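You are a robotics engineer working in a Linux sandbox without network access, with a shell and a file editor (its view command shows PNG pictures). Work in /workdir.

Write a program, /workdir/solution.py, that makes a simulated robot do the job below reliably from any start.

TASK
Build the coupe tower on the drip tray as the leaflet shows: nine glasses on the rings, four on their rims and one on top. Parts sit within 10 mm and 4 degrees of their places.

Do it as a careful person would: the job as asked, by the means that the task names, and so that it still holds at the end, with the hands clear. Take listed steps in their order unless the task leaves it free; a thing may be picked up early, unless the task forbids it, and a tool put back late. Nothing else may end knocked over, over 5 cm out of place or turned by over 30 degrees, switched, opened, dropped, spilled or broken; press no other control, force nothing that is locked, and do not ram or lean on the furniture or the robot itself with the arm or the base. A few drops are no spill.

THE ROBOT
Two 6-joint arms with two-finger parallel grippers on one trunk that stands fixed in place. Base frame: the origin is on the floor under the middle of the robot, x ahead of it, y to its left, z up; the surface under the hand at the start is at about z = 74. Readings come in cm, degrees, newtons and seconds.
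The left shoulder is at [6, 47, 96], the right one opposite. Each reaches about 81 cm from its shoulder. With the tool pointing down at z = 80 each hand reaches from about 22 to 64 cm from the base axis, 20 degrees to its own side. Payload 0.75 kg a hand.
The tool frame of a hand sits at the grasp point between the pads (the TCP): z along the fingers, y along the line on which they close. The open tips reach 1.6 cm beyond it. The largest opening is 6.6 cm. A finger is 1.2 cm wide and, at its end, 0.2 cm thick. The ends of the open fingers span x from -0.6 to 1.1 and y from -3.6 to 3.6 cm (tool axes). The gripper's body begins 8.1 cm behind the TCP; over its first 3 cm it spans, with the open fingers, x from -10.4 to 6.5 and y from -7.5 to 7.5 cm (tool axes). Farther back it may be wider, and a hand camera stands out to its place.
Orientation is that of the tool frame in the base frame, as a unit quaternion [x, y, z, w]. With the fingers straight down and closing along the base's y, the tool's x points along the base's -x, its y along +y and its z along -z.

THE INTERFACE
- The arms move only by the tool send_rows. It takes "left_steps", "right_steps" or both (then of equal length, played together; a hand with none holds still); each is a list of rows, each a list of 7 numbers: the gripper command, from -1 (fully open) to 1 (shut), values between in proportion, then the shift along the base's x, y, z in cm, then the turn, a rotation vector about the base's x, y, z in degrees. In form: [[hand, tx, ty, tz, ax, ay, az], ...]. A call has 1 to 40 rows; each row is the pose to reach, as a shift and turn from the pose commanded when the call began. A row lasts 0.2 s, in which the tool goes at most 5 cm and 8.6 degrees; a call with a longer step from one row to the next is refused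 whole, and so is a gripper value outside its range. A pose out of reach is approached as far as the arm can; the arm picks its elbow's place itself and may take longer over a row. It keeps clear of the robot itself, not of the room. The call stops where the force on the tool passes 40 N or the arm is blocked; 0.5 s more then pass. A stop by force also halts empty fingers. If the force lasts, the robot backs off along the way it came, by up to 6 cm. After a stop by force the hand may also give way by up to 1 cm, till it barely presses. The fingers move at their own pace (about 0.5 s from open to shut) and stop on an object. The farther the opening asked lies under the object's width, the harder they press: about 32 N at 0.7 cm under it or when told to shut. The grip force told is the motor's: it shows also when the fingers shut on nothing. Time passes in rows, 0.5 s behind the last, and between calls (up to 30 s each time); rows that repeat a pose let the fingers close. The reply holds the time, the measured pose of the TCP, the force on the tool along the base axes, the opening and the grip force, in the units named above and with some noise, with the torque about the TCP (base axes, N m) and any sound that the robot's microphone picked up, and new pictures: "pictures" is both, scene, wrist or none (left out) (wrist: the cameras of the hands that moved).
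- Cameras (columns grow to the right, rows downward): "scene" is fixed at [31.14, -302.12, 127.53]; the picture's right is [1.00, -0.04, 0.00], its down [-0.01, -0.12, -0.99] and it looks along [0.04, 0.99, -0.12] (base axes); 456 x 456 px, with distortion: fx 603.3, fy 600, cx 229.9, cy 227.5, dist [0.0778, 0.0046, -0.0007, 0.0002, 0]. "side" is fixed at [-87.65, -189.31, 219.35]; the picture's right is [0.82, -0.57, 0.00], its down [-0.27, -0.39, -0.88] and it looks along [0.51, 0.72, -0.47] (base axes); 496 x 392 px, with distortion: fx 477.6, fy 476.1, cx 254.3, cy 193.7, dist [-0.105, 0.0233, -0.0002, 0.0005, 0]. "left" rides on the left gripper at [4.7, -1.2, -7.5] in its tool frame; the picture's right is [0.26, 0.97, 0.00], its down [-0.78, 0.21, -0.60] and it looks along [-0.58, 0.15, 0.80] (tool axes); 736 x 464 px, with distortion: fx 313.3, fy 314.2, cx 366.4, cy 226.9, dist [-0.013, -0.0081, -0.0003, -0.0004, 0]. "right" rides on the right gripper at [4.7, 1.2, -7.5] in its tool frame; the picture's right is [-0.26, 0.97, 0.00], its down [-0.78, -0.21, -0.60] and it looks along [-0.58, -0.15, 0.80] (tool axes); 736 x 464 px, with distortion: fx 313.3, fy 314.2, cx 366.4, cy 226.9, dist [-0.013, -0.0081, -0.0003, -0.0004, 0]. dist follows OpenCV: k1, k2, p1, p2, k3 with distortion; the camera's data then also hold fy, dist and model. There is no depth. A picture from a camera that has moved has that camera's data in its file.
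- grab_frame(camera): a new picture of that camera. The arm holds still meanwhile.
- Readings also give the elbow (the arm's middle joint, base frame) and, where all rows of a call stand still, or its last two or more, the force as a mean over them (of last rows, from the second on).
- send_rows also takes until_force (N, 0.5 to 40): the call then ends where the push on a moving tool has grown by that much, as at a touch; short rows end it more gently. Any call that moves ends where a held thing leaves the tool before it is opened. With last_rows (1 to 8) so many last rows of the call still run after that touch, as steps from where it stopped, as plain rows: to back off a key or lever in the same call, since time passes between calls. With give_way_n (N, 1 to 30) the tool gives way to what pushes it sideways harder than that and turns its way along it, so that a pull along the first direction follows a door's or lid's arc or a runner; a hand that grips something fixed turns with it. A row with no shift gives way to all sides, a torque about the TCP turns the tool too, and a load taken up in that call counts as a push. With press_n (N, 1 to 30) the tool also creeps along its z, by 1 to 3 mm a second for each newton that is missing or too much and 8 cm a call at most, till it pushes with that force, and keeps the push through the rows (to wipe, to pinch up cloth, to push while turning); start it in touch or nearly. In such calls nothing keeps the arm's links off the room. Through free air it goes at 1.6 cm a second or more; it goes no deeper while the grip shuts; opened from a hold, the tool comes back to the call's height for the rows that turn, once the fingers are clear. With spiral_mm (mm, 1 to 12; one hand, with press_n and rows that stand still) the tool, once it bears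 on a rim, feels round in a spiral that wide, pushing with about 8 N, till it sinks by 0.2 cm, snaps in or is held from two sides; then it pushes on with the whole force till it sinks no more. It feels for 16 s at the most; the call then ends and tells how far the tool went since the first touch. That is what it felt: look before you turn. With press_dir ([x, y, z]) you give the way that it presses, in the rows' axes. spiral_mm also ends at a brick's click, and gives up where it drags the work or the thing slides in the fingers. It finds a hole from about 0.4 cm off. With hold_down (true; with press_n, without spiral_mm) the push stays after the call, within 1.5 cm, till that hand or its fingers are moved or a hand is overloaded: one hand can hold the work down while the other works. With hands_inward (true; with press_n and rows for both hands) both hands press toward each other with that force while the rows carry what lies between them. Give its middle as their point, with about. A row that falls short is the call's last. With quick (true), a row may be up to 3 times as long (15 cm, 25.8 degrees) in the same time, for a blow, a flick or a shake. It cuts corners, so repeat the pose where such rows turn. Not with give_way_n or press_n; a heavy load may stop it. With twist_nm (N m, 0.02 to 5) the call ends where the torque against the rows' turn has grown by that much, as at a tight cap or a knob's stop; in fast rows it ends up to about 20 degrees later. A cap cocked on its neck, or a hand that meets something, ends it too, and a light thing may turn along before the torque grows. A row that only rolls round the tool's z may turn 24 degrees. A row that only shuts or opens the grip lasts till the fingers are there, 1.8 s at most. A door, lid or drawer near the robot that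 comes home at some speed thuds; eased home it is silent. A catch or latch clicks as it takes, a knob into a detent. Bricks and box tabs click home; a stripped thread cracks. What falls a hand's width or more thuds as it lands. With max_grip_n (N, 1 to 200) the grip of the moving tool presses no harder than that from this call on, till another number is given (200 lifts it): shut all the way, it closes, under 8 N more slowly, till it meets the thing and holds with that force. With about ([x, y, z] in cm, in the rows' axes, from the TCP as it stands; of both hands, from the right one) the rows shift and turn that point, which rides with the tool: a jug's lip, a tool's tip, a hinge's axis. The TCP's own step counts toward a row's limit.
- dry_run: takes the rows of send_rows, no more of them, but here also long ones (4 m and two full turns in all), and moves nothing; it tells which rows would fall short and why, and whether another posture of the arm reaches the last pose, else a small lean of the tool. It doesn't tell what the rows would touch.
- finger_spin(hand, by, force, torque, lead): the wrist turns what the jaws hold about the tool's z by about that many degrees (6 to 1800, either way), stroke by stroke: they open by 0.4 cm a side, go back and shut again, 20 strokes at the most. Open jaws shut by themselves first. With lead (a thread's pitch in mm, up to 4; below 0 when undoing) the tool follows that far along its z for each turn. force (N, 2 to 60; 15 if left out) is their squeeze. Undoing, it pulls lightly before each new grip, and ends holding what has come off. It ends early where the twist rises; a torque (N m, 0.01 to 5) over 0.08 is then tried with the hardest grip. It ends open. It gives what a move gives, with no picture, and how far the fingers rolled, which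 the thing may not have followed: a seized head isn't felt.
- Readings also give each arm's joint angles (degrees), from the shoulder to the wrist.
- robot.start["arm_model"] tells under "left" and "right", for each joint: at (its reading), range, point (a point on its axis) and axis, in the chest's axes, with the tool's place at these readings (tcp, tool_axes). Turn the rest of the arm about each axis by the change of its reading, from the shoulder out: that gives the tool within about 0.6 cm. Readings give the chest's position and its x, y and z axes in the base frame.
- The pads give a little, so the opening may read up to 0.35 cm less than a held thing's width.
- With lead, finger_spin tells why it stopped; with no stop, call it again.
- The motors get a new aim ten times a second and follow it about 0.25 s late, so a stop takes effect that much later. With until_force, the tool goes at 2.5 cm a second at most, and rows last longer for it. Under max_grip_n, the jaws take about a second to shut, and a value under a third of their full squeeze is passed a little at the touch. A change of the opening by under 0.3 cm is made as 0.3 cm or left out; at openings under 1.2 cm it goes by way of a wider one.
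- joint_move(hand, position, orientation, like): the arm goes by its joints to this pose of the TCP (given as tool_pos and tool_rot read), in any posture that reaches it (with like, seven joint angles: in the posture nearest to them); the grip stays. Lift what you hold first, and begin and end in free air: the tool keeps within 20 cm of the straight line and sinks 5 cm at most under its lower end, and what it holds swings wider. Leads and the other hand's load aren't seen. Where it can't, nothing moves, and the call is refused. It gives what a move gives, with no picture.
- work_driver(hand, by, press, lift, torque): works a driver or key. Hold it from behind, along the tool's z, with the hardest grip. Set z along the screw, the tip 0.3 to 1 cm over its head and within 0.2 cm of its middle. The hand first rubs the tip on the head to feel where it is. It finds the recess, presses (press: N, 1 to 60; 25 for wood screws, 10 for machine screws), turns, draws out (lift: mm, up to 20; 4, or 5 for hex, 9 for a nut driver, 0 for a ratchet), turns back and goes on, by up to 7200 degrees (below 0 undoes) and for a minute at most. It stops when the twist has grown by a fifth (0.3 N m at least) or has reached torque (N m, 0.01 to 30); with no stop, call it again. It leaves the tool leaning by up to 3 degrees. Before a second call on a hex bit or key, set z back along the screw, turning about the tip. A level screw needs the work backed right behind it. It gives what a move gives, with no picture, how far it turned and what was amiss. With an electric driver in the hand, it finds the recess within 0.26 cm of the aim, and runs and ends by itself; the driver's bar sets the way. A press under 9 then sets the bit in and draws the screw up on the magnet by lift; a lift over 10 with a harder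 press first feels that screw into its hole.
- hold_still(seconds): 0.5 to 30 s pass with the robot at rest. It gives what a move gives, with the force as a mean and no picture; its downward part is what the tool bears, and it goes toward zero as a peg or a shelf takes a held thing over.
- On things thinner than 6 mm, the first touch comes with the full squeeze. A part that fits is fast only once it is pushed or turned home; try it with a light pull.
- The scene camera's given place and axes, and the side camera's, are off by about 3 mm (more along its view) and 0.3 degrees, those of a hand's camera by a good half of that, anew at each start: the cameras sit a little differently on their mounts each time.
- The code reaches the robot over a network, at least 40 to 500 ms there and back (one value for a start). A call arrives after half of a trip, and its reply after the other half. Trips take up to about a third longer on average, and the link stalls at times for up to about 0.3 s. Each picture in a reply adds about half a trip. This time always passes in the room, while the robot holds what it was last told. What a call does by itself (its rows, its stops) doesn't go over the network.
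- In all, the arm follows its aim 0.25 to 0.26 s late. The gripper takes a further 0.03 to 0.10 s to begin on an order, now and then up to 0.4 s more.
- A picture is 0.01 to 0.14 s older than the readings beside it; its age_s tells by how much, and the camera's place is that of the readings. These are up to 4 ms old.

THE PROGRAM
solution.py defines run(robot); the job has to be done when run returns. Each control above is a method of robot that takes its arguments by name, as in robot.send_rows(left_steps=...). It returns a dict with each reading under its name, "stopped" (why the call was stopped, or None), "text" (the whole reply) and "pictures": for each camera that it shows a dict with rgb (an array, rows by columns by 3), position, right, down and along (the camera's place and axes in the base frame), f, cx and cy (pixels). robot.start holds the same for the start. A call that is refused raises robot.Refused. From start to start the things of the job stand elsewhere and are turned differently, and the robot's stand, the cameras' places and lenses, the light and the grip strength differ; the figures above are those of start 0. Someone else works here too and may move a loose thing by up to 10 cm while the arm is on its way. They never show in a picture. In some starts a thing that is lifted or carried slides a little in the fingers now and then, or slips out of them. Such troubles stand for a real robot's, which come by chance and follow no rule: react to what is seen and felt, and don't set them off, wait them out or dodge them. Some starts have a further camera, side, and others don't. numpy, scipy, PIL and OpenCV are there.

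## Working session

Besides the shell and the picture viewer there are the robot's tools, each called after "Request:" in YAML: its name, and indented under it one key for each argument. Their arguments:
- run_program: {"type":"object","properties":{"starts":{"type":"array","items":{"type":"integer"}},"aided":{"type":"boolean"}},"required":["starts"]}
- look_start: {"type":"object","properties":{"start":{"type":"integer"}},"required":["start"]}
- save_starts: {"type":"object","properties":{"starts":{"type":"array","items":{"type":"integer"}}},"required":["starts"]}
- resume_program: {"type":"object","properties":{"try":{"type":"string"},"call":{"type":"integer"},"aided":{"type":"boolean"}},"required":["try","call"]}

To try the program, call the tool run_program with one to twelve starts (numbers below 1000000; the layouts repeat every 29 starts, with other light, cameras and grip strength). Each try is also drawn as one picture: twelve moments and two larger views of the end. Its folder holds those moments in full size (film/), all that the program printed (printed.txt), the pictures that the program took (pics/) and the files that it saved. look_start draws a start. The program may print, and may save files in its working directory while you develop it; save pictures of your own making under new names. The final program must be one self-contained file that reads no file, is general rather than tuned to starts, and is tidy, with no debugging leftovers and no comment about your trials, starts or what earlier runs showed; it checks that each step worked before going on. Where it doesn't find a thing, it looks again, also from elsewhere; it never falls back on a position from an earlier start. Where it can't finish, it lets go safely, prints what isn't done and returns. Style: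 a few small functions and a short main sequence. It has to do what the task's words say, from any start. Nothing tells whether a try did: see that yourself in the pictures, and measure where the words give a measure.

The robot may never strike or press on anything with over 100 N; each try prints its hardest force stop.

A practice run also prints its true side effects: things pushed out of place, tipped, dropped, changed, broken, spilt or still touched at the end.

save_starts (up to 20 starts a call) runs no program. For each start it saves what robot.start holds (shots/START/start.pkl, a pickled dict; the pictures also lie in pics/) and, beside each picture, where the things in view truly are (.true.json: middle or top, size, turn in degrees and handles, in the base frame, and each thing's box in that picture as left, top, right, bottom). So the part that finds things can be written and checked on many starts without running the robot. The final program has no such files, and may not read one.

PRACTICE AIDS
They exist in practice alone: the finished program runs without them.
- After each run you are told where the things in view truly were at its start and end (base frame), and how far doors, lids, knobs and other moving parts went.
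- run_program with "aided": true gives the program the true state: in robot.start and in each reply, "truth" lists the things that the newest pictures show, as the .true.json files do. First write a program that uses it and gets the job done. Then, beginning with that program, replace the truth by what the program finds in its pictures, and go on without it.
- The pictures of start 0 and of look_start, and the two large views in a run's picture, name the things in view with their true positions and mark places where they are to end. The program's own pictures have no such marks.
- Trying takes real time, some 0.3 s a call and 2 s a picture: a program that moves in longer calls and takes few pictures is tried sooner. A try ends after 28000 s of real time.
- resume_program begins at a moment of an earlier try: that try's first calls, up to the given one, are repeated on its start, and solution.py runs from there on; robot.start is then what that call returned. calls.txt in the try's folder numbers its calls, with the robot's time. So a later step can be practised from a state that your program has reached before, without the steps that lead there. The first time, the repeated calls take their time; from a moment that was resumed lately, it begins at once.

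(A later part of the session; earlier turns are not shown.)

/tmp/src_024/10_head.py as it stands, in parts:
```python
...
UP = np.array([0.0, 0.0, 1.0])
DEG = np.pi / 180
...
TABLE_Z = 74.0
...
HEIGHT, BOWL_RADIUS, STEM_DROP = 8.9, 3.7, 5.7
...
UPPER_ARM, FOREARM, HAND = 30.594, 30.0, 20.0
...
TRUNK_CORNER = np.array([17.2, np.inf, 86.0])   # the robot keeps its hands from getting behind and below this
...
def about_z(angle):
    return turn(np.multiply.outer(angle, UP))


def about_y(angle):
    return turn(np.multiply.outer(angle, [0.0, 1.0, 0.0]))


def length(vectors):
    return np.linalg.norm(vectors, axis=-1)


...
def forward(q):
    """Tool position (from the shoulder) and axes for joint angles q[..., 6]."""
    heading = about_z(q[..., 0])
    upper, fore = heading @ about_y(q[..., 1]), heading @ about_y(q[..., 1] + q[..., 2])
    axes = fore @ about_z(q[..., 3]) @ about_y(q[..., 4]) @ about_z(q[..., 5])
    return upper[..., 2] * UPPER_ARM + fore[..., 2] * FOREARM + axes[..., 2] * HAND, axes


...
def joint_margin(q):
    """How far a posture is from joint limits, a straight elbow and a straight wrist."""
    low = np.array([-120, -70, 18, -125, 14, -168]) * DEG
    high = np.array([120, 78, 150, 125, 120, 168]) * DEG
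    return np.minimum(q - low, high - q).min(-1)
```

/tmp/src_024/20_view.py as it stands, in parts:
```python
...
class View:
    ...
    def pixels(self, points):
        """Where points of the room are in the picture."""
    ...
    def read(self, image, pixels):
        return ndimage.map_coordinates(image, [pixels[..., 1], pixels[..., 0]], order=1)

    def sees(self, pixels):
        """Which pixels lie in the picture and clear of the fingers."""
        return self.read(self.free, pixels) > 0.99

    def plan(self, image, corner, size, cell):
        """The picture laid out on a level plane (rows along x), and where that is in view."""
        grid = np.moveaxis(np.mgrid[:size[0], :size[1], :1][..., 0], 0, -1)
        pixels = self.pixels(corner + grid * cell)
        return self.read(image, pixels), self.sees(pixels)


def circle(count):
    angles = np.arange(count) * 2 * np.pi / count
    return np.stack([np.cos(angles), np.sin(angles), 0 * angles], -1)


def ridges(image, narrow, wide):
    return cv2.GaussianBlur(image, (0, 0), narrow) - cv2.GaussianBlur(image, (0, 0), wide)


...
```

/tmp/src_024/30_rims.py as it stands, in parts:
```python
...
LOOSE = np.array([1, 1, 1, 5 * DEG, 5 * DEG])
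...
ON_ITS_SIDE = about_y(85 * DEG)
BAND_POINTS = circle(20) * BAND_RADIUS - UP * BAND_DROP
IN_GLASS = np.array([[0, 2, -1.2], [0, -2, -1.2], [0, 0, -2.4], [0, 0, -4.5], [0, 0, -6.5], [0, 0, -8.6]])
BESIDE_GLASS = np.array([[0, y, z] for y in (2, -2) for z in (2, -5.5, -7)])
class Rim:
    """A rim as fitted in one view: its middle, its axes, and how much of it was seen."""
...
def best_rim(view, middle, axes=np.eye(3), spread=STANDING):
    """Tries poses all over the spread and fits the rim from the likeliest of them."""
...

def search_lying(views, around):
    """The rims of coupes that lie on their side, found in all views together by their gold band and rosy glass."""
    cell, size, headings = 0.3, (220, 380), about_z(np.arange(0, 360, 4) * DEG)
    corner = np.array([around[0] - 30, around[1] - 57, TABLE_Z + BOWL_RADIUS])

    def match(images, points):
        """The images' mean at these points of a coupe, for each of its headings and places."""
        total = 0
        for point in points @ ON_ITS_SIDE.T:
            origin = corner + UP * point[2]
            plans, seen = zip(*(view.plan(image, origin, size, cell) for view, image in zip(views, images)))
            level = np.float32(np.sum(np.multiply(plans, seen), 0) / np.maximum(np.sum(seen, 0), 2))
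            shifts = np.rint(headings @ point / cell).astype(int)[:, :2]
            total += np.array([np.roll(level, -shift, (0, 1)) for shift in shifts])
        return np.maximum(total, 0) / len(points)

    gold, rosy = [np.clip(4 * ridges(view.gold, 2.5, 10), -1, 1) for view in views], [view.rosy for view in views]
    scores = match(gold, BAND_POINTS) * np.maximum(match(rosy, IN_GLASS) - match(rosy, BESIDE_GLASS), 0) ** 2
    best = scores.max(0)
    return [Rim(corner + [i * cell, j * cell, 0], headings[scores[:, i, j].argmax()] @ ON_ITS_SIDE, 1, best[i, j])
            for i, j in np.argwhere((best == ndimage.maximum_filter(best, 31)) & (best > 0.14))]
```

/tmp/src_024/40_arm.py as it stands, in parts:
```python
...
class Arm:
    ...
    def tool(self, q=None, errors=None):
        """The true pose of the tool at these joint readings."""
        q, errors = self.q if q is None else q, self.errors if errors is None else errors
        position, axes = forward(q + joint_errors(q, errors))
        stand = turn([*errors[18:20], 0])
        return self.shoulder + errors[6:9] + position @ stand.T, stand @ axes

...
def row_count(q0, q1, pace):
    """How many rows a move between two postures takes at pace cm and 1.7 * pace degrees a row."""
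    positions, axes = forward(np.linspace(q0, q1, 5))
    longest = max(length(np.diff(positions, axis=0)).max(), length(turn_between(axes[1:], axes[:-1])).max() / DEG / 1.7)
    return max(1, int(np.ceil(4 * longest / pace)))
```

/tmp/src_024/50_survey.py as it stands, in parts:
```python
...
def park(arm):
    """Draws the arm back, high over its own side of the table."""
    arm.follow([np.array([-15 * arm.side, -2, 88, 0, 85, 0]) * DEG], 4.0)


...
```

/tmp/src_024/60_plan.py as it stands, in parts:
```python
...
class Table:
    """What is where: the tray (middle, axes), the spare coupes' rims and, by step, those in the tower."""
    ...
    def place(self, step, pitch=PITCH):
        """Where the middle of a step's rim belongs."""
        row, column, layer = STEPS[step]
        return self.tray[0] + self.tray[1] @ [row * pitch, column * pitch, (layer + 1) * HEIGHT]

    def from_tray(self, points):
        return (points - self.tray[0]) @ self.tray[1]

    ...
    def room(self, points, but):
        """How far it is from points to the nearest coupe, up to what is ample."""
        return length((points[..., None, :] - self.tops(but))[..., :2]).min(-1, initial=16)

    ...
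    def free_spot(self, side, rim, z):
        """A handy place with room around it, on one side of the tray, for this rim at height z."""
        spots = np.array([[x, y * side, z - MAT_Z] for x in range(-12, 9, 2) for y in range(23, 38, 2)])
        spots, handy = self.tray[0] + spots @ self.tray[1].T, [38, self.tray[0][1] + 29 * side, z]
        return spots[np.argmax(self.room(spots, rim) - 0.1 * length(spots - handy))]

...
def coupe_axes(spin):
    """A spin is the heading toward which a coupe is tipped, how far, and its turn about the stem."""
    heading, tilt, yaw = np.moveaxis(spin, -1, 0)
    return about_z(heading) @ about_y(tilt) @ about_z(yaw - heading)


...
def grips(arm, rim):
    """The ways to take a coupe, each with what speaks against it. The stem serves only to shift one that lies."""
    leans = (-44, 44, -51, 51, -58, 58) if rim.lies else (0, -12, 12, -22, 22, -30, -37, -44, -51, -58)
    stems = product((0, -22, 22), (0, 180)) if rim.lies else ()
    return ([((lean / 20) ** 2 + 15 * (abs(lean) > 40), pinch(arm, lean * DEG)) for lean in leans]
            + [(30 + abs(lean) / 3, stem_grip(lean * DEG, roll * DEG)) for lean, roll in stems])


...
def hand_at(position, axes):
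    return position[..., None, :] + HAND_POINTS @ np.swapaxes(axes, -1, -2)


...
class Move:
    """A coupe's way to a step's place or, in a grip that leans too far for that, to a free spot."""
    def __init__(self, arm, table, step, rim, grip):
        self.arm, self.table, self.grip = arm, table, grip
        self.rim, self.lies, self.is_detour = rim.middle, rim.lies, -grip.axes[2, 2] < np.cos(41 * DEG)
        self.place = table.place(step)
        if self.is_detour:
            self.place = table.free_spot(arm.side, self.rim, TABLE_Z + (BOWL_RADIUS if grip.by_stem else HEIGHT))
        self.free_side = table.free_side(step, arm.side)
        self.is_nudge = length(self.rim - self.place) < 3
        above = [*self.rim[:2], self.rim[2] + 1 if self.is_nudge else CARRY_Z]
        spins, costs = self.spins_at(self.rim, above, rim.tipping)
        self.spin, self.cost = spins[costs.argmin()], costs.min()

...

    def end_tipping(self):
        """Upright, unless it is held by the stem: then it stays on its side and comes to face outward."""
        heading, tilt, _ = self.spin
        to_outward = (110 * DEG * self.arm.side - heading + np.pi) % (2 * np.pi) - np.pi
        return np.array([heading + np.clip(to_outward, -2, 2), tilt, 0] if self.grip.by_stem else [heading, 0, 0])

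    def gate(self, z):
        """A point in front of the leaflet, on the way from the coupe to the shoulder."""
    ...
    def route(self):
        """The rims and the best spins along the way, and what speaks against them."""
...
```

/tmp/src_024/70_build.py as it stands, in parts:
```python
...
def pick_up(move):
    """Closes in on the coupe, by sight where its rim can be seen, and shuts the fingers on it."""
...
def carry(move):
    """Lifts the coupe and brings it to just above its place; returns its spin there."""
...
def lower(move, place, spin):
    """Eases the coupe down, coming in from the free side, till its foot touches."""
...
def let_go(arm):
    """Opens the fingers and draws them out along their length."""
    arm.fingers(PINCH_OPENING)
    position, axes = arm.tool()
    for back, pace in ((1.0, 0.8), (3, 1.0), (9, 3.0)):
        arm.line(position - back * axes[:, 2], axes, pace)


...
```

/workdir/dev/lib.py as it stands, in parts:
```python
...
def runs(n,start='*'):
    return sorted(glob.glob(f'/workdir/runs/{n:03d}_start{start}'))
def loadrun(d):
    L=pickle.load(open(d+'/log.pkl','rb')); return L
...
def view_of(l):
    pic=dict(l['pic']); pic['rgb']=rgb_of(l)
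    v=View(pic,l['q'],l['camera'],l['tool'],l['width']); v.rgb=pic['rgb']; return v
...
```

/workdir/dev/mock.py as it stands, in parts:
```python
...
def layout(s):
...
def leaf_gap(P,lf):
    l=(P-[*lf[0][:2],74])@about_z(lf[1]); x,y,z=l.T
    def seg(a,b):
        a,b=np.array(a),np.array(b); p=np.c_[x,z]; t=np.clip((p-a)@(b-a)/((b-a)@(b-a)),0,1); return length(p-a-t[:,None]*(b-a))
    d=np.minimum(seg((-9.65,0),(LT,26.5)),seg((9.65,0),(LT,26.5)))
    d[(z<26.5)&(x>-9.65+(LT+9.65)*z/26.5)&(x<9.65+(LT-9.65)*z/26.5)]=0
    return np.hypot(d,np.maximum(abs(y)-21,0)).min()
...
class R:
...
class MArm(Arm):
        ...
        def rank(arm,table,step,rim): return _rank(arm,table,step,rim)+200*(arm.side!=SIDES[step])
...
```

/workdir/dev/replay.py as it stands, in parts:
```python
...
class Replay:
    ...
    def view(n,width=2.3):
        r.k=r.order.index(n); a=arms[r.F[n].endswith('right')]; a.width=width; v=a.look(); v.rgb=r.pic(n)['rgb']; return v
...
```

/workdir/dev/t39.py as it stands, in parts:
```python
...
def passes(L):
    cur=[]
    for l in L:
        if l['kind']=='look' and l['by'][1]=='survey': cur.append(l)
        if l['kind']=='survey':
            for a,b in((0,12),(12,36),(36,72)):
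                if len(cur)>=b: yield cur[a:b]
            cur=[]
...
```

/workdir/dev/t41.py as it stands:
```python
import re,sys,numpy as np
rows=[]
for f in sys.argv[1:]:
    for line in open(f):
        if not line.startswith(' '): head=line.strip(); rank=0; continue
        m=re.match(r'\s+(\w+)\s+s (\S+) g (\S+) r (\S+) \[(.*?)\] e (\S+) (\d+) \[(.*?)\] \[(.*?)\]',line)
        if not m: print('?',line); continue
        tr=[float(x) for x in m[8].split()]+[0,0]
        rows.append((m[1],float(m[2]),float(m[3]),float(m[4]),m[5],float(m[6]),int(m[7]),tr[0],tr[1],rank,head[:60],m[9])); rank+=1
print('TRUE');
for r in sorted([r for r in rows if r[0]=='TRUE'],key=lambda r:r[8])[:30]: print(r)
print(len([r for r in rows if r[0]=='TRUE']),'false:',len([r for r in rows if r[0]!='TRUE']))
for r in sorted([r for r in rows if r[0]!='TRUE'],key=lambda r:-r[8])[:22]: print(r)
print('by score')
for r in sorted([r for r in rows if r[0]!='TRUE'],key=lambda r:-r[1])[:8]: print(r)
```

```bash
cd /workdir/dev; sleep 30; pgrep -f t39.py; cat >> t41.py <<'EOF'
print('product')
P=lambda r:r[1]*r[7]**2
print([(round(P(r),3),r[1],r[7]) for r in sorted([r for r in rows if r[0]=='TRUE'],key=P)[:14]])
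print([(round(P(r),3),r[1],r[7]) for r in sorted([r for r in rows if r[0]!='TRUE'],key=P)[::-1][:14]])
EOF
python3 t41.py /tmp/t39_*.txt | tail -3; python3 - <<'EOF'
import re
p='/workdir/src/30_rims.py'; s=open(p).read()
old=s[s.index('def search_lying'):]
new='''def guess_lying(views, around):
    """Where coupes may lie on their side, by gold band and rosy glass in all views together: score, middle, axes."""
    cell, size, headings = 0.3, (220, 380), about_z(np.arange(0, 360, 4) * DEG)
    corner = np.array([around[0] - 30, around[1] - 57, TABLE_Z + BOWL_RADIUS])

    def match(images, points):
        """The images' mean at these points of a coupe, for each of its headings and places."""
        total = 0
        for point in points @ ON_ITS_SIDE.T:
            origin = corner + UP * point[2]
            plans, seen = zip(*(view.plan(image, origin, size, cell) for view, image in zip(views, images)))
            level = np.float32(np.sum(np.multiply(plans, seen), 0) / np.maximum(np.sum(seen, 0), 2))
            shifts = np.rint(headings @ point / cell).astype(int)[:, :2]
            total += np.array([np.roll(level, -shift, (0, 1)) for shift in shifts])
        return np.maximum(total, 0) / len(points)

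    gold, rosy = [np.clip(4 * ridges(view.gold, 2.5, 10), -1, 1) for view in views], [view.rosy for view in views]
    scores = match(gold, BAND_POINTS) * np.maximum(match(rosy, IN_GLASS) - match(rosy, BESIDE_GLASS), 0) ** 2
    best = scores.max(0)
    return [(best[i, j], corner + [i * cell, j * cell, 0], headings[scores[:, i, j].argmax()] @ ON_ITS_SIDE)
            for i, j in np.argwhere((best == ndimage.maximum_filter(best, 31)) & (best > 0.025))]


def search_lying(views, around):
    """The rims of the coupes that lie on their side: the fainter a guess, the more of its band has to be traced."""
    rims = []
    for score, middle, axes in guess_lying(views, around):
        fits = [best_rim(view, middle, axes, LOOSE) for view in views if view.sees(view.pixels(middle[None]))]
        if any(score * rim.traced ** 2 > 0.025 for rim in fits):
            rims.append(Rim(middle, axes, 1, score))
    return rims
'''
open(p,'w').write(s.replace(old,new))
EOF
```

```text
8481
product
[(0.0, 0.061, 0), (0.001, 0.046, 0.11), (0.003, 0.061, 0.22), (0.004, 0.08, 0.23), (0.016, 0.021, 0.88), (0.017, 0.02, 0.91), (0.024, 0.058, 0.64), (0.026, 0.092, 0.53), (0.032, 0.078, 0.64), (0.035, 0.082, 0.65), (0.039, 0.098, 0.63), (0.04, 0.108, 0.61), (0.057, 0.183, 0.56), (0.061, 0.106, 0.76)]
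[(0.026, 0.045, 0.76), (0.023, 0.059, 0.63), (0.018, 0.08, 0.47), (0.017, 0.05, 0.58), (0.015, 0.049, 0.56), (0.015, 0.08, 0.43), (0.015, 0.019, 0.88), (0.014, 0.08, 0.42), (0.014, 0.097, 0.38), (0.013, 0.061, 0.47), (0.013, 0.075, 0.42), (0.013, 0.068, 0.44), (0.013, 0.091, 0.38), (0.013, 0.091, 0.38)]
```

```bash
cd /workdir/dev; cat >> t41.py <<'EOF'
for r in sorted([r for r in rows if r[0]!='TRUE'],key=P)[::-1][:7]: print(r)
print()
for r in sorted([r for r in rows if r[0]=='TRUE'],key=P)[:14]: print(r)
EOF
python3 t41.py /tmp/t39_*.txt | tail -22; ps aux | grep t39 | head; tail -2 /tmp/t39_a.txt | cut -c1-150
```

```text
('false', 0.045, 0.17, 0.52, ' 54.7  -15.58', 99.0, 3, 0.76, 0.33, 4, '016_start3 n677 12 views 16 candidates; lying truth []', '0.74 0.49 0.27')
('false', 0.059, 0.18, 0.58, '66.82 -8.49', 49.3, 4, 0.63, 0.29, 3, '023_start113 n572 12 views 16 candidates; lying truth [[47.6', '0.56 0.39 0.14 0.3 ')
('false', 0.08, 0.44, 0.43, '50.91  1.23', 39.3, 4, 0.47, 0.23, 1, '016_start14 n600 24 views 9 candidates; lying truth [[32.6, ', '0.21 0.45 0.04 0.22')
('false', 0.05, 0.18, 0.53, ' 54.11 -13.3 ', 29.4, 4, 0.58, 0.28, 3, '023_start107 n788 12 views 17 candidates; lying truth [[37.3', '0.72 0.38 0.35 0.21')
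('false', 0.049, 0.2, 0.49, '37.31 23.9 ', 99.0, 3, 0.56, 0.25, 4, '023_start107 n56 12 views 22 candidates; lying truth []', '0.44 0.03 0.19')
('false', 0.08, 0.28, 0.54, '64.31 -1.89', 99.0, 3, 0.43, 0.26, 1, '020_start22 n345 12 views 20 candidates; lying truth []', '0.1  0.41 0.4 ')
('false', 0.019, 0.19, 0.32, '40.09 15.03', 12.4, 15, 0.88, 0.28, 3, '018_start14 n188 36 views 5 candidates; lying truth [[45.2, ', '0.51 1.06 1.18 0.56')

('TRUE', 0.061, 0.23, 0.52, ' 20.27 -27.87', 0.2, 0, 0, 0, 2, '017_start14 n1147 12 views 18 candidates; lying truth [[48.2', '')
('TRUE', 0.046, 0.17, 0.52, '39.44 22.38', 1.7, 2, 0.11, 0.11, 4, '019_start6 n612 12 views 18 candidates; lying truth [[35.4, ', '0.13 0.15')
('TRUE', 0.061, 0.16, 0.62, '44.29 27.33', 0.8, 2, 0.22, 0.2, 4, '018_start14 n356 12 views 20 candidates; lying truth [[45.2,', '0.25 0.11')
('TRUE', 0.08, 0.18, 0.67, '44.29 27.33', 0.8, 2, 0.23, 0.17, 2, '018_start14 n112 12 views 21 candidates; lying truth [[45.2,', '0.19 0.15')
('TRUE', 0.021, 0.32, 0.25, '47.89 34.53', 0.6, 9, 0.88, 0.79, 2, '018_start14 n432 36 views 8 candidates; lying truth [[45.2, ', '0.54 0.6  0.16 0.38')
('TRUE', 0.02, 0.22, 0.3, '48.19 34.23', 0.7, 16, 0.91, 0.78, 2, '018_start14 n188 36 views 5 candidates; lying truth [[45.2, ', '0.9  0.95 0.08 0.49')
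('TRUE', 0.058, 0.37, 0.4, '46.99 34.83', 0.4, 10, 0.64, 0.57, 0, '018_start14 n138 24 views 6 candidates; lying truth [[45.2, ', '0.15 0.49 0.16 0.6 ')
('TRUE', 0.092, 0.51, 0.43, '47.59 34.23', 0.6, 2, 0.53, 0.4, 1, '018_start14 n356 12 views 20 candidates; lying truth [[45.2,', '0.56 0.01')
('TRUE', 0.078, 0.25, 0.56, ' 20.57 -27.87', 0.0, 1, 0.64, 0, 1, '017_start14 n1223 12 views 17 candidates; lying truth [[21.4', '0.13')
('TRUE', 0.082, 0.43, 0.44, '46.99 34.83', 0.7, 2, 0.65, 0.55, 1, '018_start14 n112 12 views 21 candidates; lying truth [[45.2,', '0.19 0.56')
('TRUE', 0.098, 0.4, 0.5, '46.99 34.83', 0.4, 7, 0.63, 0.55, 1, '018_start14 n382 24 views 8 candidates; lying truth [[45.2, ', '0.19 0.45 0.52 0.56')
('TRUE', 0.108, 0.57, 0.43, ' 46.09 -29.67', 0.4, 3, 0.61, 0.55, 0, '018_start14 n356 12 views 20 candidates; lying truth [[45.2,', '0.31 0.4  0.46')
('TRUE', 0.183, 0.58, 0.56, '36.11 29.28', 0.1, 2, 0.56, 0.42, 0, '015_start10 n240 12 views 22 candidates; lying truth [[34.1,', '0.06 0.21')
('TRUE', 0.106, 0.44, 0.49, ' 46.09 -29.97', 0.3, 7, 0.76, 0.7, 0, '018_start14 n382 24 views 8 candidates; lying truth [[45.2, ', '0.22 0.28 0.24 0.07')
agent     8664  0.0  0.0   4320  2640 ?        S    23:47   0:00 grep t39
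   false s 0.051 g 0.15 r 0.59 [39.41 11.24] e 28.0 2 [0.22 0.19] [0.35 0.3 ]
   false s 0.044 g 0.18 r 0.49 [50.81  3.44] e 34.8 3 [0.22 0.22 0.16] [0.2  0.5  0.24]
```

```bash
cd /workdir/dev; pkill -f t39.py; cat > t42.py <<'EOF'
from lib import *
import t39
d=runs(18,'14')[0]; L=loadrun(d)
P=[P for P in t39.passes(L) if P[0]['n']==188][0]
print({(tuple(t['centre']),t['tilt'],t['yaw']) for l in P for t in l['truth'] if t['name']=='coupe' and t['tilt']>5})
ims=[]
for l in P:
    v=view_of(l); p=v.pixels(np.array([[46,32,77.5]]))[0]
    if 120<p[0]<616 and 90<p[1]<260:
        x,y=p.astype(int); c=lambda im:im[y-90:y+90,x-110:x+110]
        ims.append(np.vstack([c(v.rgb),c(np.dstack([v.rosy*255]*3)),c(np.dstack([v.gold*127+128]*3))]))
cv2.imwrite('/tmp/a.png',np.hstack(ims[:6]).astype(np.uint8)[...,::-1])
EOF
python3 t42.py
```

```text
{((43.5, 30.7, 77.3), 85, -22.0)}
```

View /tmp/a.png

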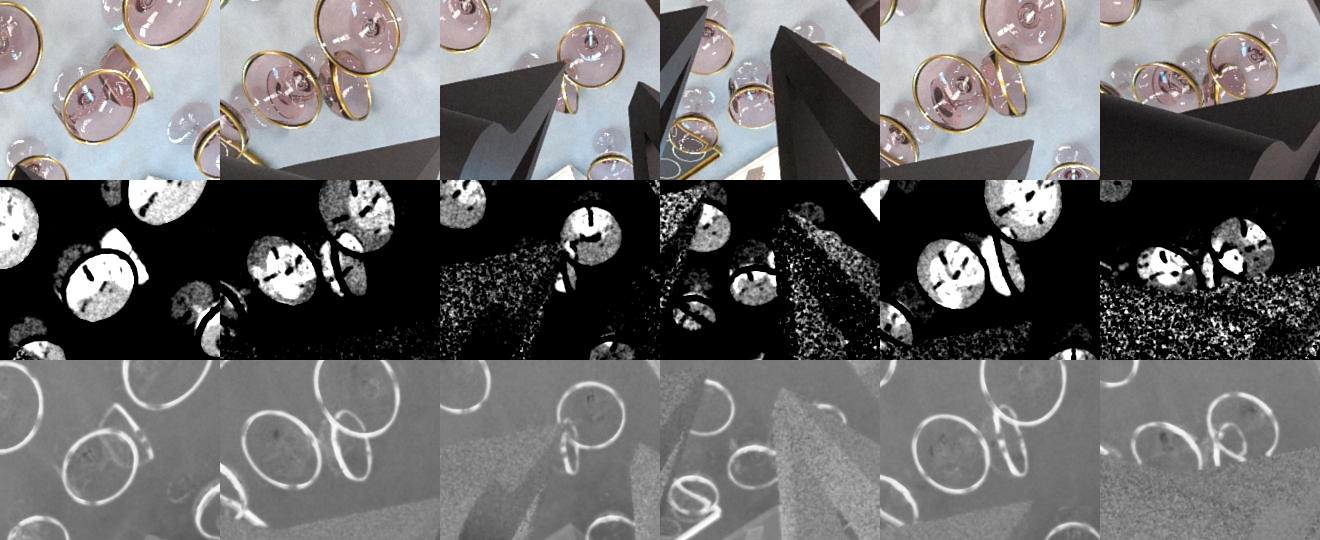

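```bash
cd /workdir/dev; python3 - <<'EOF'
p='/workdir/src/30_rims.py'; s=open(p).read()
old=s[s.index('def search_lying'):]
new='''def search_lying(views, around):
    """The rims of the coupes that lie on their side. A faint guess counts if two views show its band."""
    def is_traced(middle, axes):
        showing = [view for view in views if view.sees(view.pixels(middle[None]))]
        return sum(best_rim(view, middle, axes, LOOSE).traced > 0.55 for view in showing) >= 2

    return [Rim(middle, axes, 1, score) for score, middle, axes in guess_lying(views, around)
            if score > 0.14 or is_traced(middle, axes)]
'''
s=s.replace(old,new).replace('(best > 0.025))]','(best > 0.02))]')
open(p,'w').write(s)
EOF
cat > mock4.py <<'EOF'
# a coupe lies on or at the tray while k are in the tower and the rest stand about: can the job be finished?
import sys; args=sys.argv[1:]; sys.argv=['x']
exec(open('mock.py').read().split("if __name__")[0])
PROFILE=[(3.7,0),(3.3,-1.4),(2.2,-2.6),(.4,-3.4),(.4,-5),(.4,-7),(3,-8.8)]
GL=np.vstack([circle(16)*r+UP*z for r,z in PROFILE])
def body(rim): return rim.middle+GL@rim.axes.T
def gap(P,rims):
    """distance from points to upright coupes' true outlines"""
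    if not len(rims): return 99
    a=P[:,None]-np.array([r.middle for r in rims]); r=length(a[...,:2]); z=a[...,2]
    R_=np.interp(-z,[0,1.4,2.6,3.4,8.3,8.9],[3.7,3.3,2.2,.4,.4,3])
    O=np.array([(np.interp(d,[0,1.4,2.6,3.4,8.3,8.9],[3.7,3.3,2.2,.4,.4,3]),-d) for d in np.arange(0,8.91,.3)])
    d=np.hypot(r[...,None]-O[:,0],z[...,None]-O[:,1]).min(-1)
    return np.where((z<0)&(r<R_),0,d).min()
class LArm(MArm):
    def fingers(s,o):
        s.opening=o; s.width=max(o,.35); W=s.W; p,a=s.tool()
        if o==0: W['held']=(a.T@(W['rim'].middle-p),a.T@W['rim'].axes)
        else: W['held']=None
    def follow(s,path,pace=3):
        W=s.W; by=sys._getframe(1); by=by.f_back if by.f_code.co_name in('line',) else by; name=by.f_code.co_name
        def rec(k,v):
            if v<W['min'].get(k,(99,))[0]: W['min'][k]=(round(float(v),1),name)
        for old,new in zip([s.q,*path],path):
            for q in np.linspace(old,new,row_count(old,new,2.0)+1)[1:]:
                if not W.get('rim'): break
                p,a=s.tool(q); H=hand_at(p,a); wr=p-a[:,2]*20; el=s.shoulder+(about_z(q[0])@about_y(q[1]))[:,2]*UPPER_ARM
                P=np.vstack([H,np.linspace(wr,el,8)-UP*4]); G=W['g']
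                on=np.abs(P-tray)[:,:2].max(1)<12.5
                rec('hand',gap(P,G)); rec('leaf',leaf_gap(P,W['lf'])); rec('floor',(P[:,2]-74-1.6*on-12*(P[:,1]<tray[1]-51.5)).min()); rec('joint',joint_margin(q)/DEG)
                rec('trunk',-(TRUNK_CORNER-s.shoulder-hand_at(*forward(q))).min(-1).max())
                if W['held'] is not None:
                    Q=p+a@W['held'][0]+GL@(a@W['held'][1]).T; rec('gleaf',leaf_gap(Q,W['lf'])); rec('glass',gap(Q,G))
        s.q=path[-1]
def scene(rng):
    global tray
    while (s:=int(rng.integers(29)))==22: pass
    tray,lf,G,st=layout(s); r=R(); r.start=st
    t=Table(); t.tray=(tray,np.eye(3)); t.spare=[Rim(g,np.eye(3),1,1) for g in G]
    W=dict(g=[],held=None,lf=lf,min={},rim=None); arms=[LArm(r,n) for n in('left','right')]
    for a in arms: a.W=W; park(a)
    k=int(rng.integers(0,12))
    for step in range(k+1):
        side=t.side(step); mine=[g for g in t.spare if t.from_tray(g.middle)[1]*side>0] or t.spare
        g=min(mine,key=lambda g:rank(arms[int(side<0)],t,step,g)); t.spare.remove(g)
        if step<k: t.tower[step]=Rim(t.place(step),np.eye(3),1,1)
    for _ in range(2000):
        c=g.middle+rng.uniform(0,1)*(t.place(k)-g.middle)+[*rng.normal(0,4,2),0]; h=rng.uniform(0,360); ax=about_z(h*DEG)@ON_ITS_SIDE
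        rim=Rim(np.array([*c[:2],77.7])+4.4*ax[:,2]*[1,1,0],ax,1,1); Q=body(rim)
        if np.abs(Q-tray)[:,:2].max(1).min()<12.5 and leaf_gap(Q,lf)>0 and gap(Q,t.spare+[*t.tower.values()])>.15: break
    t.spare.append(rim); return s,k,h,t,arms,W,rim
if __name__=='__main__':
  bad=0; N=int(args[1])
  for n in range(int(args[0]),int(args[0])+N):
    s,k,h,t,arms,W,rim=scene(np.random.default_rng(n))
    head=f"{n}: lay {s} k {k} rel {(rim.middle-tray)[:2]} h {h:.0f}"
    try:
        while any(r.lies for r in t.spare):
            step=len(t.tower); m=plan(arms,t,step); mine=min(t.spare,key=lambda r:length(r.middle-m.rim)); t.spare.remove(mine)
            if m.lies:
                W['rim']=mine; W['g']=t.spare+[*t.tower.values()]
                pick_up(m); lower(m,m.place,carry(m)); let_go(m.arm); park(m.arm); W['rim']=None
                head+=f" | step {step} {'STEM' if m.grip.by_stem else 'pinch'} {m.arm.name[0]} {m.cost:.0f}+{m.route()[2]:.0f}"
            if m.is_detour: t.spare.append(Rim(m.place,coupe_axes(m.route()[1][-1]),1,1))
            else: t.tower[step]=Rim(m.place,np.eye(3),1,1)
            assert len(head)<400
    except Trouble: bad+=1; print(head,'NO PLAN at step',step,flush=True); continue
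    print(head,{k:v for k,v in W['min'].items() if v[0]<dict(hand=.8,leaf=2,floor=.6,joint=3,trunk=1,gleaf=1,glass=.1)[k]} or '',flush=True)
  print('no plan',bad,'of',N)
EOF
(timeout 500 python3 mock4.py 0 40 > /tmp/m4a.txt 2>&1 &); timeout 500 python3 mock4.py 40 40 > /tmp/m4b.txt 2>&1; sleep 20; cat /tmp/m4a.txt /tmp/m4b.txt
```

```text
0: lay 24 k 7 rel [-6.3 12.3] h 196 | step 7 STEM l 12+4 | step 11 pinch l 3+3 {'hand': (0.7, 'carry')}
1: lay 13 k 6 rel [-8.5 -2.6] h 112 | step 6 pinch l 16+3 {'glass': (0.0, 'carry')}
2: lay 24 k 3 rel [ 0.3 12.4] h 99 | step 3 pinch l 2+5 
3: lay 23 k 1 rel [12.4 16.3] h 34 NO PLAN at step 1
4: lay 21 k 11 rel [ 2.3 21.3] h 126 | step 11 pinch l 3+4 
5: lay 19 k 9 rel [ 5.1 17.6] h 18 | step 9 STEM l 6+1 | step 13 pinch l 2+3 
6: lay 12 k 6 rel [  9.1 -12.8] h 19 | step 6 STEM r 2+2 | step 12 pinch r 2+3 {'glass': (0.0, 'carry')}
7: lay 27 k 7 rel [-3.4 11.9] h 287 | step 7 STEM l 0+2 | step 11 pinch l 3+3 
8: lay 20 k 3 rel [-2.5 -4.4] h 313 | step 3 pinch r 51+4 {'hand': (0.4, 'pick_up')}
9: lay 12 k 10 rel [ 3.7 -5.3] h 101 NO PLAN at step 10
10: lay 27 k 3 rel [3.1 5.5] h 49 NO PLAN at step 3
11: lay 3 k 1 rel [16.1 15.4] h 53 NO PLAN at step 1
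12: lay 17 k 3 rel [1.2 2.2] h 38 NO PLAN at step 3
13: lay 25 k 10 rel [11.6 -5.7] h 28 NO PLAN at step 10
14: lay 4 k 9 rel [-16.3   4.7] h 231 | step 9 pinch r 30+4 {'glass': (0.0, 'carry')}
15: lay 27 k 8 rel [-16.3 -17.3] h 206 | step 8 STEM r 1+4 | step 13 pinch r 2+3 
16: lay 15 k 6 rel [ 2.1 12.2] h 224 | step 7 STEM l 3+4 | step 7 pinch l 9+5 
17: lay 21 k 10 rel [  8.9 -12.9] h 59 | step 10 STEM r 0+0 | step 12 pinch r 3+3 
18: lay 25 k 4 rel [ 4.  19.4] h 45 | step 4 pinch l 3+4 
19: lay 17 k 5 rel [-0.1 -7.1] h 112 NO PLAN at step 5
20: lay 25 k 3 rel [-4.8 -6.3] h 147 | step 5 pinch l 8+4 {'trunk': (0.7, 'pick_up')}
21: lay 8 k 9 rel [ 8.3 14.8] h 357 | step 9 STEM l 2+0 | step 13 pinch l 2+3 {'glass': (0.0, 'carry')}
22: lay 10 k 7 rel [-5.2  8.1] h 200 | step 7 pinch r 21+18 {'trunk': (0.3, 'pick_up'), 'glass': (0.0, 'carry')}
23: lay 1 k 8 rel [ -9.1 -15.1] h 195 | step 8 pinch r 8+5 {'glass': (0.0, 'carry')}
24: lay 11 k 3 rel [-16.4 -13.5] h 203 | step 6 STEM r 10+1 | step 12 pinch r 2+3 
25: lay 14 k 1 rel [3.1 9.2] h 1 | step 1 pinch l 28+5 
26: lay 24 k 5 rel [ -0.4 -15.6] h 200 | step 5 pinch r 6+3 {'glass': (0.0, 'carry')}
27: lay 0 k 8 rel [-5.2 -6.2] h 106 NO PLAN at step 8
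28: lay 19 k 10 rel [  3.3 -16.6] h 349 | step 10 STEM r 1+0 | step 12 pinch r 2+3 
29: lay 27 k 0 rel [ 5.7 -6.3] h 47 | step 0 pinch l 9+6 
30: lay 3 k 2 rel [-2.2 -1.2] h 144 NO PLAN at step 2
31: lay 15 k 10 rel [  4.5 -12.4] h 116 | step 10 STEM r 0+0 | step 13 pinch r 3+3 {'glass': (0.0, 'carry')}
32: lay 25 k 1 rel [-1.8 11.2] h 247 | step 2 pinch l 3+7 {'joint': (2.7, 'carry')}
33: lay 25 k 5 rel [ -2.6 -14.6] h 212 | step 5 pinch r 7+3 
34: lay 1 k 0 rel [6.2 6.1] h 188 | step 0 pinch l 4+26 {'hand': (0.6, 'lower')}
35: lay 2 k 4 rel [ 7.1 19.5] h 35 | step 4 pinch l 55+24 {'leaf': (0.0, 'pick_up'), 'joint': (1.6, 'carry')}
36: lay 11 k 2 rel [  6.2 -18.9] h 246 NO PLAN at step 2
37: lay 4 k 8 rel [-7.6 -8.2] h 115 | step 8 STEM r 33+13 | step 12 pinch r 3+3 {'hand': (0.7, 'carry'), 'joint': (0.2, 'carry')}
38: lay 7 k 5 rel [ -0.  -15.3] h 158 | step 12 STEM r 1+0 | step 12 pinch r 2+3 
39: lay 28 k 6 rel [ -9.8 -14.6] h 209 | step 6 pinch r 10+28 {'glass': (0.0, 'carry')}
no plan 10 of 40
40: lay 16 k 8 rel [ -9.2 -15.3] h 249 | step 8 pinch r 4+3 {'glass': (0.0, 'carry')}
41: lay 19 k 11 rel [-8.  19.7] h 122 | step 11 pinch l 3+3 {'glass': (0.0, 'carry')}
42: lay 2 k 9 rel [3.5 5. ] h 200 NO PLAN at step 9
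43: lay 14 k 7 rel [-13.1   7.8] h 175 | step 7 STEM l 34+5 | step 7 pinch l 3+8 {'floor': (0.3, 'pick_up')}
44: lay 19 k 1 rel [3.2 1.5] h 244 NO PLAN at step 1
45: lay 26 k 6 rel [ -6.2 -13.6] h 134 | step 6 pinch r 7+3 
46: lay 14 k 10 rel [ -1.1 -13. ] h 140 | step 10 STEM r 0+4 | step 12 pinch r 3+3 {'glass': (0.0, 'carry')}
47: lay 2 k 8 rel [-12.2 -13.1] h 220 | step 8 STEM r 19+1 | step 8 pinch r 12+9 {'floor': (0.5, 'pick_up')}
48: lay 3 k 4 rel [3.7 3.1] h 278 NO PLAN at step 4
49: lay 1 k 4 rel [-10.3  11.8] h 183 | step 4 pinch l 7+4 
50: lay 20 k 10 rel [13.5 -8.5] h 13 NO PLAN at step 10
51: lay 11 k 11 rel [-6.1 11.9] h 265 | step 11 STEM l 0+0 | step 13 pinch l 4+4 
52: lay 27 k 7 rel [-2.4 15.8] h 198 | step 11 STEM l 0+0 | step 11 pinch l 2+3 
53: lay 21 k 0 rel [8.8 4.1] h 38 | step 0 pinch l 56+18 {'leaf': (0.0, 'pick_up')}
54: lay 9 k 2 rel [13.5 -3.7] h 31 NO PLAN at step 2
55: lay 27 k 9 rel [ 0.6 15. ] h 177 | step 9 STEM l 8+3 | step 11 pinch l 2+3 
56: lay 10 k 8 rel [-12.2 -19.5] h 212 | step 8 STEM r 1+1 | step 8 pinch r 5+7 
57: lay 1 k 8 rel [  2.1 -11.8] h 142 | step 9 STEM r 3+5 | step 12 pinch r 2+3 {'glass': (0.0, 'carry')}
58: lay 14 k 3 rel [ -6.3 -11.4] h 304 | step 3 pinch r 10+20 {'joint': (2.4, 'carry')}
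59: lay 17 k 8 rel [ -3.9 -15.6] h 182 | step 12 STEM r 1+0 | step 12 pinch r 2+3 
60: lay 5 k 3 rel [0.9 1.3] h 142 | step 3 pinch l 15+27 {'glass': (0.0, 'carry')}
61: lay 12 k 4 rel [-9.7  7.9] h 156 | step 4 pinch l 8+6 {'glass': (0.0, 'carry')}
62: lay 12 k 7 rel [-8.9  7.3] h 250 NO PLAN at step 7
63: lay 13 k 6 rel [-13.2   3.6] h 72 | step 6 STEM r 4+0 | step 12 STEM r 0+0 | step 12 pinch r 2+3 
64: lay 14 k 11 rel [-12.4  -0.4] h 172 NO PLAN at step 11
65: lay 5 k 0 rel [14.2  6.3] h 327 NO PLAN at step 1
66: lay 27 k 11 rel [ 5. 10.] h 319 | step 11 STEM l 33+0 | step 11 pinch l 3+3 {'hand': (0.4, 'carry'), 'glass': (0.0, 'carry')}
67: lay 12 k 6 rel [-14.8   9.3] h 136 | step 6 pinch l 10+10 
68: lay 14 k 5 rel [ -7.7 -13. ] h 220 | step 5 pinch r 15+76 {'joint': (1.5, 'carry'), 'trunk': (-0.3, 'lower')}
69: lay 1 k 6 rel [ -3.6 -12.5] h 346 | step 6 pinch r 20+8 {'glass': (0.0, 'carry')}
70: lay 18 k 4 rel [2.2 4.9] h 267 NO PLAN at step 4
71: lay 27 k 3 rel [-1.6 12.5] h 74 | step 3 pinch l 15+3 
72: lay 27 k 10 rel [ -4.2 -14.6] h 347 | step 10 pinch r 9+3 
73: lay 23 k 5 rel [  7.6 -13.2] h 12 NO PLAN at step 5
74: lay 5 k 10 rel [ 2.1 -4.1] h 48 NO PLAN at step 10
75: lay 19 k 2 rel [ 13.2 -17.2] h 336 NO PLAN at step 2
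76: lay 16 k 9 rel [ 0.8 21.1] h 95 | step 9 pinch l 2+4 
77: lay 1 k 9 rel [ 6.5 19.3] h 47 | step 9 pinch l 7+4 
78: lay 21 k 5 rel [ -3.7 -10.1] h 134 | step 5 STEM r 1+4 | step 12 pinch r 2+3 
79: lay 3 k 11 rel [-12.5  14.5] h 219 | step 11 STEM l 0+0 | step 11 pinch l 2+3 
no plan 12 of 40
```

```bash
cd /workdir/dev; cat > mock5.py <<'EOF'
import sys; A=sys.argv[1:]; sys.argv=['x','0','0']
exec(open('mock4.py').read().split("if __name__=='__main__':\n  bad")[0])
for n in map(int,A):
    s,k,h,t,arms,W,rim=scene(np.random.default_rng(n)); out=[]
    for arm in arms:
        for kind in (0,1):
            M=[Move(arm,t,k,rim,g) for c,g in grips(arm,rim) if g.by_stem==kind]; m=min(M,key=lambda m:m.cost+m.route()[2])
            out.append(f"{arm.name[0]}{'PS'[kind]} {m.cost:.0f}+{m.route()[2]:.0f} room {t.room(m.place,m.rim):.1f}")
    stem=rim.middle-STEM_DROP*rim.axes[:,2]
    print(n,'k',k,'tray',t.tray[0][:2],'rel',(rim.middle-t.tray[0])[:2],'h %.0f'%h,'stem to nearest %.1f'%t.room(stem,rim.middle),' | '.join(out))
EOF
python3 mock5.py $(grep -h 'NO PLAN' /tmp/m4a.txt /tmp/m4b.txt | cut -d: -f1)
```

```text
3 k 1 tray [43.5  2. ] rel [12.4 16.3] h 34 stem to nearest 13.2 lP 1084+1041 room 9.3 | lS 1+2060 room 9.3 | rP 1088+1054 room 10.0 | rS 1033+2076 room 10.0
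9 k 10 tray [43.5  2. ] rel [ 3.7 -5.3] h 101 stem to nearest 4.3 lP 1062+3 room 16.0 | lS 2092+1016 room 16.0 | rP 1085+1033 room 16.0 | rS 1060+0 room 16.0
10 k 3 tray [38.5 -3. ] rel [3.1 5.5] h 49 stem to nearest 8.6 lP 1064+4 room 9.7 | lS 23+1026 room 9.7 | rP 2095+1071 room 9.8 | rS 17+2061 room 9.8
11 k 1 tray [38.5 -3. ] rel [16.1 15.4] h 53 stem to nearest 11.9 lP 22+1017 room 8.4 | lS 38+2060 room 8.4 | rP 1074+1099 room 8.1 | rS 1054+2078 room 8.1
12 k 3 tray [38.5  2. ] rel [1.2 2.2] h 38 stem to nearest 11.2 lP 1062+4 room 11.8 | lS 25+1004 room 11.8 | rP 2102+1070 room 9.6 | rS 16+2061 room 9.6
13 k 10 tray [38.5  7. ] rel [11.6 -5.7] h 28 stem to nearest 1.4 lP 1111+9 room 15.5 | lS 1061+0 room 15.5 | rP 2135+1028 room 16.0 | rS 1061+12 room 16.0
19 k 5 tray [38.5  2. ] rel [-0.1 -7.1] h 112 stem to nearest 7.4 lP 1064+3 room 16.0 | lS 1070+1020 room 16.0 | rP 1071+32 room 9.6 | rS 38+2060 room 9.6
27 k 8 tray [48.5  7. ] rel [-5.2 -6.2] h 106 stem to nearest 5.2 lP 1063+5 room 15.0 | lS 1062+1017 room 15.0 | rP 2086+1034 room 9.8 | rS 1061+1017 room 9.8
30 k 2 tray [38.5 -3. ] rel [-2.2 -1.2] h 144 stem to nearest 7.2 lP 4+1035 room 8.4 | lS 1063+2077 room 8.4 | rP 3+1019 room 8.1 | rS 43+2052 room 8.1
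36 k 2 tray [43.5  2. ] rel [  6.2 -18.9] h 246 stem to nearest 12.6 lP 2101+1040 room 8.7 | lS 1040+2077 room 8.7 | rP 1063+15 room 10.3 | rS 8+2061 room 10.3
42 k 9 tray [38.5 -3. ] rel [3.5 5. ] h 200 stem to nearest 1.4 lP 1063+3 room 16.0 | lS 1061+1 room 16.0 | rP 1063+8 room 13.8 | rS 1067+1018 room 13.8
44 k 1 tray [48.5  7. ] rel [3.2 1.5] h 244 stem to nearest 6.9 lP 1045+1028 room 8.7 | lS 49+2078 room 8.7 | rP 1088+1033 room 7.8 | rS 1081+2076 room 7.8
48 k 4 tray [38.5 -3. ] rel [3.7 3.1] h 278 stem to nearest 5.1 lP 2098+1032 room 15.2 | lS 1060+0 room 15.2 | rP 1063+1028 room 8.1 | rS 1061+2055 room 8.1
50 k 10 tray [38.5 -3. ] rel [13.5 -8.5] h 13 stem to nearest 1.9 lP 1056+1020 room 16.0 | lS 1097+0 room 16.0 | rP 1061+1039 room 16.0 | rS 1061+0 room 16.0
54 k 2 tray [38.5 -3. ] rel [13.5 -3.7] h 31 stem to nearest 6.7 lP 1044+1020 room 9.3 | lS 1077+1009 room 9.3 | rP 1051+1047 room 9.4 | rS 49+1000 room 9.4
62 k 7 tray [43.5  2. ] rel [-8.9  7.3] h 250 stem to nearest 8.4 lP 1062+10 room 12.2 | lS 28+1002 room 12.2 | rP 1063+5 room 15.5 | rS 1060+1017 room 15.5
64 k 11 tray [38.5  2. ] rel [-12.4  -0.4] h 172 stem to nearest 1.6 lP 1066+26 room 16.0 | lS 1060+1 room 16.0 | rP 2089+13 room 16.0 | rS 1060+2 room 16.0
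65 k 0 tray [38.5  2. ] rel [14.2  6.3] h 327 stem to nearest 10.5 lP 1084+1084 room 9.5 | lS 12+2060 room 9.5 | rP 1060+1032 room 7.9 | rS 1043+2076 room 7.9
70 k 4 tray [38.5 -3. ] rel [2.2 4.9] h 267 stem to nearest 6.0 lP 2087+1033 room 14.0 | lS 1060+30 room 14.0 | rP 1063+18 room 10.0 | rS 1062+1030 room 10.0
73 k 5 tray [43.5  2. ] rel [  7.6 -13.2] h 12 stem to nearest 8.7 lP 1094+1022 room 14.1 | lS 1036+1017 room 14.1 | rP 1094+1090 room 10.0 | rS 3+2060 room 10.0
74 k 10 tray [38.5  2. ] rel [ 2.1 -4.1] h 48 stem to nearest 1.8 lP 1065+7 room 15.6 | lS 1061+1017 room 15.6 | rP 2095+1031 room 16.0 | rS 1060+0 room 16.0
75 k 2 tray [48.5  7. ] rel [ 13.2 -17.2] h 336 stem to nearest 14.9 lP 1047+1048 room 8.7 | lS 1033+2076 room 8.7 | rP 1051+1023 room 9.8 | rS 9+1041 room 9.8
```

```bash
cd /workdir/dev; cat > mock6.py <<'EOF'
import sys; A=sys.argv[1:]; sys.argv=['x','0','0']
exec(open('mock4.py').read().split("if __name__=='__main__':\n  bad")[0])
out={}
for n in range(200):
    s,k,h,t,arms,W,rim=scene(np.random.default_rng(n))
    if k>5: continue
    for name,(X,Y) in dict(now=(range(-12,9,2),range(23,38,2)),y41=(range(-12,9,2),range(23,42,2)),x14=(range(-14,15,2),range(21,42,2)),x20=(range(-14,21,2),range(21,42,2)),near=(range(-14,15,2),range(17,42,2))).items():
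        for side in(1,-1):
            P=t.tray[0]+np.array([[x,y*side,0] for x in X for y in Y]); P=P[length((P-arms[int(side<0)].shoulder)[:,:2])<56]
            out.setdefault(name,[]).append(t.room(P,rim.middle).max())
for k,v in out.items(): print(k,np.percentile(v,[5,25,50,75]),'>=13: %.2f'%np.mean(np.array(v)>=13),'>=8.5: %.2f'%np.mean(np.array(v)>=8.5))
P=np.array([(g-layout(s)[0])[:2] for s in range(29) for g in layout(s)[2]]); print(np.percentile(P[:,0],[0,5,50,95,100]),np.percentile(abs(P[:,1]),[0,5,50,95,100]))
EOF
python3 mock6.py
```

```text
now [ 8.   9.1  9.9 10.9] >=13: 0.11 >=8.5: 0.89
y41 [ 8.6 10.4 11.2 12.2] >=13: 0.15 >=8.5: 0.95
x14 [ 9.9 11.7 12.3 13.6] >=13: 0.38 >=8.5: 1.00
x20 [10.1 11.8 12.9 14.8] >=13: 0.47 >=8.5: 1.00
near [10.1 11.9 13.3 14.9] >=13: 0.54 >=8.5: 1.00
[-15.8 -14.3   0.1  22.1  30.5] [16.4 18.2 28.8 43.5 49. ]
```

```bash
cd /workdir/dev; python3 - <<'EOF'
p='/workdir/src/60_plan.py'; s=open(p).read()
s=s.replace("for x in range(-12, 9, 2) for y in range(23, 38, 2)])","for x in range(-12, 13, 2) for y in range(23, 40, 2)])")
s=s.replace("""        self.place = table.place(step)
        if self.is_detour:
            self.place = table.free_spot(arm.side, self.rim, TABLE_Z + (BOWL_RADIUS if grip.by_stem else HEIGHT))
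""","""        self.place, self.has_room, self.end_tipping = table.place(step), True, rim.tipping * [1, 0, 0]
        if self.is_detour:
            self.place = table.free_spot(arm.side, self.rim, TABLE_Z + (BOWL_RADIUS if grip.by_stem else HEIGHT))
            self.has_room = table.room(self.place, self.rim) > 8.5 + 1.5 * grip.by_stem
        if grip.by_stem:
            self.end_tipping = facing_outward(arm, rim.tipping)
            self.place += about_z(self.end_tipping[0])[:, 0] * HEIGHT / 2
""")
s=s.replace('''    def end_tipping(self):
        """Upright, unless it is held by the stem: then it stays on its side and comes to face outward."""
        heading, tilt, _ = self.spin
        to_outward = (110 * DEG * self.arm.side - heading + np.pi) % (2 * np.pi) - np.pi
        return np.array([heading + np.clip(to_outward, -2, 2), tilt, 0] if self.grip.by_stem else [heading, 0, 0])

''','')
open('/tmp/try60.py','w').write(s)
EOF
grep -n "end_tipping\|move.spin\b" ../src/*.py | head -30
```

```text
../src/60_plan.py:188:    def end_tipping(self):
../src/60_plan.py:215:        ends, costs = self.spins_at(self.place, rims[shares.argmax()], self.end_tipping())
../src/70_build.py:55:    arm.follow([arm.joints(*move.grip.pose(move.gate(max(move.rim[2], CARRY_Z - 7)), move.spin, 9))], 4.0)
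../src/70_build.py:57:        arm.line(*move.grip.pose(move.rim, move.spin, back), 3.0 if back > 3 else 1.0)
../src/70_build.py:59:            rim = best_rim(arm.look(), move.rim, coupe_axes(move.spin), LOOSE if move.lies else STANDING)
../src/70_build.py:62:            move.rim, move.spin = rim.middle, rim.tipping + UP * move.spin
../src/70_build.py:63:    arm.settle(*move.grip.pose(move.rim, move.spin))
../src/70_build.py:92:        arm.line(*move.grip.pose(np.array([*move.rim[:2], CARRY_Z]), move.spin))
../src/70_build.py:121:    arm.line(*move.grip.pose(move.rim + UP * (1 if move.is_nudge else 3), move.spin))
../src/70_build.py:122:    lower(move, move.rim, move.spin)
```

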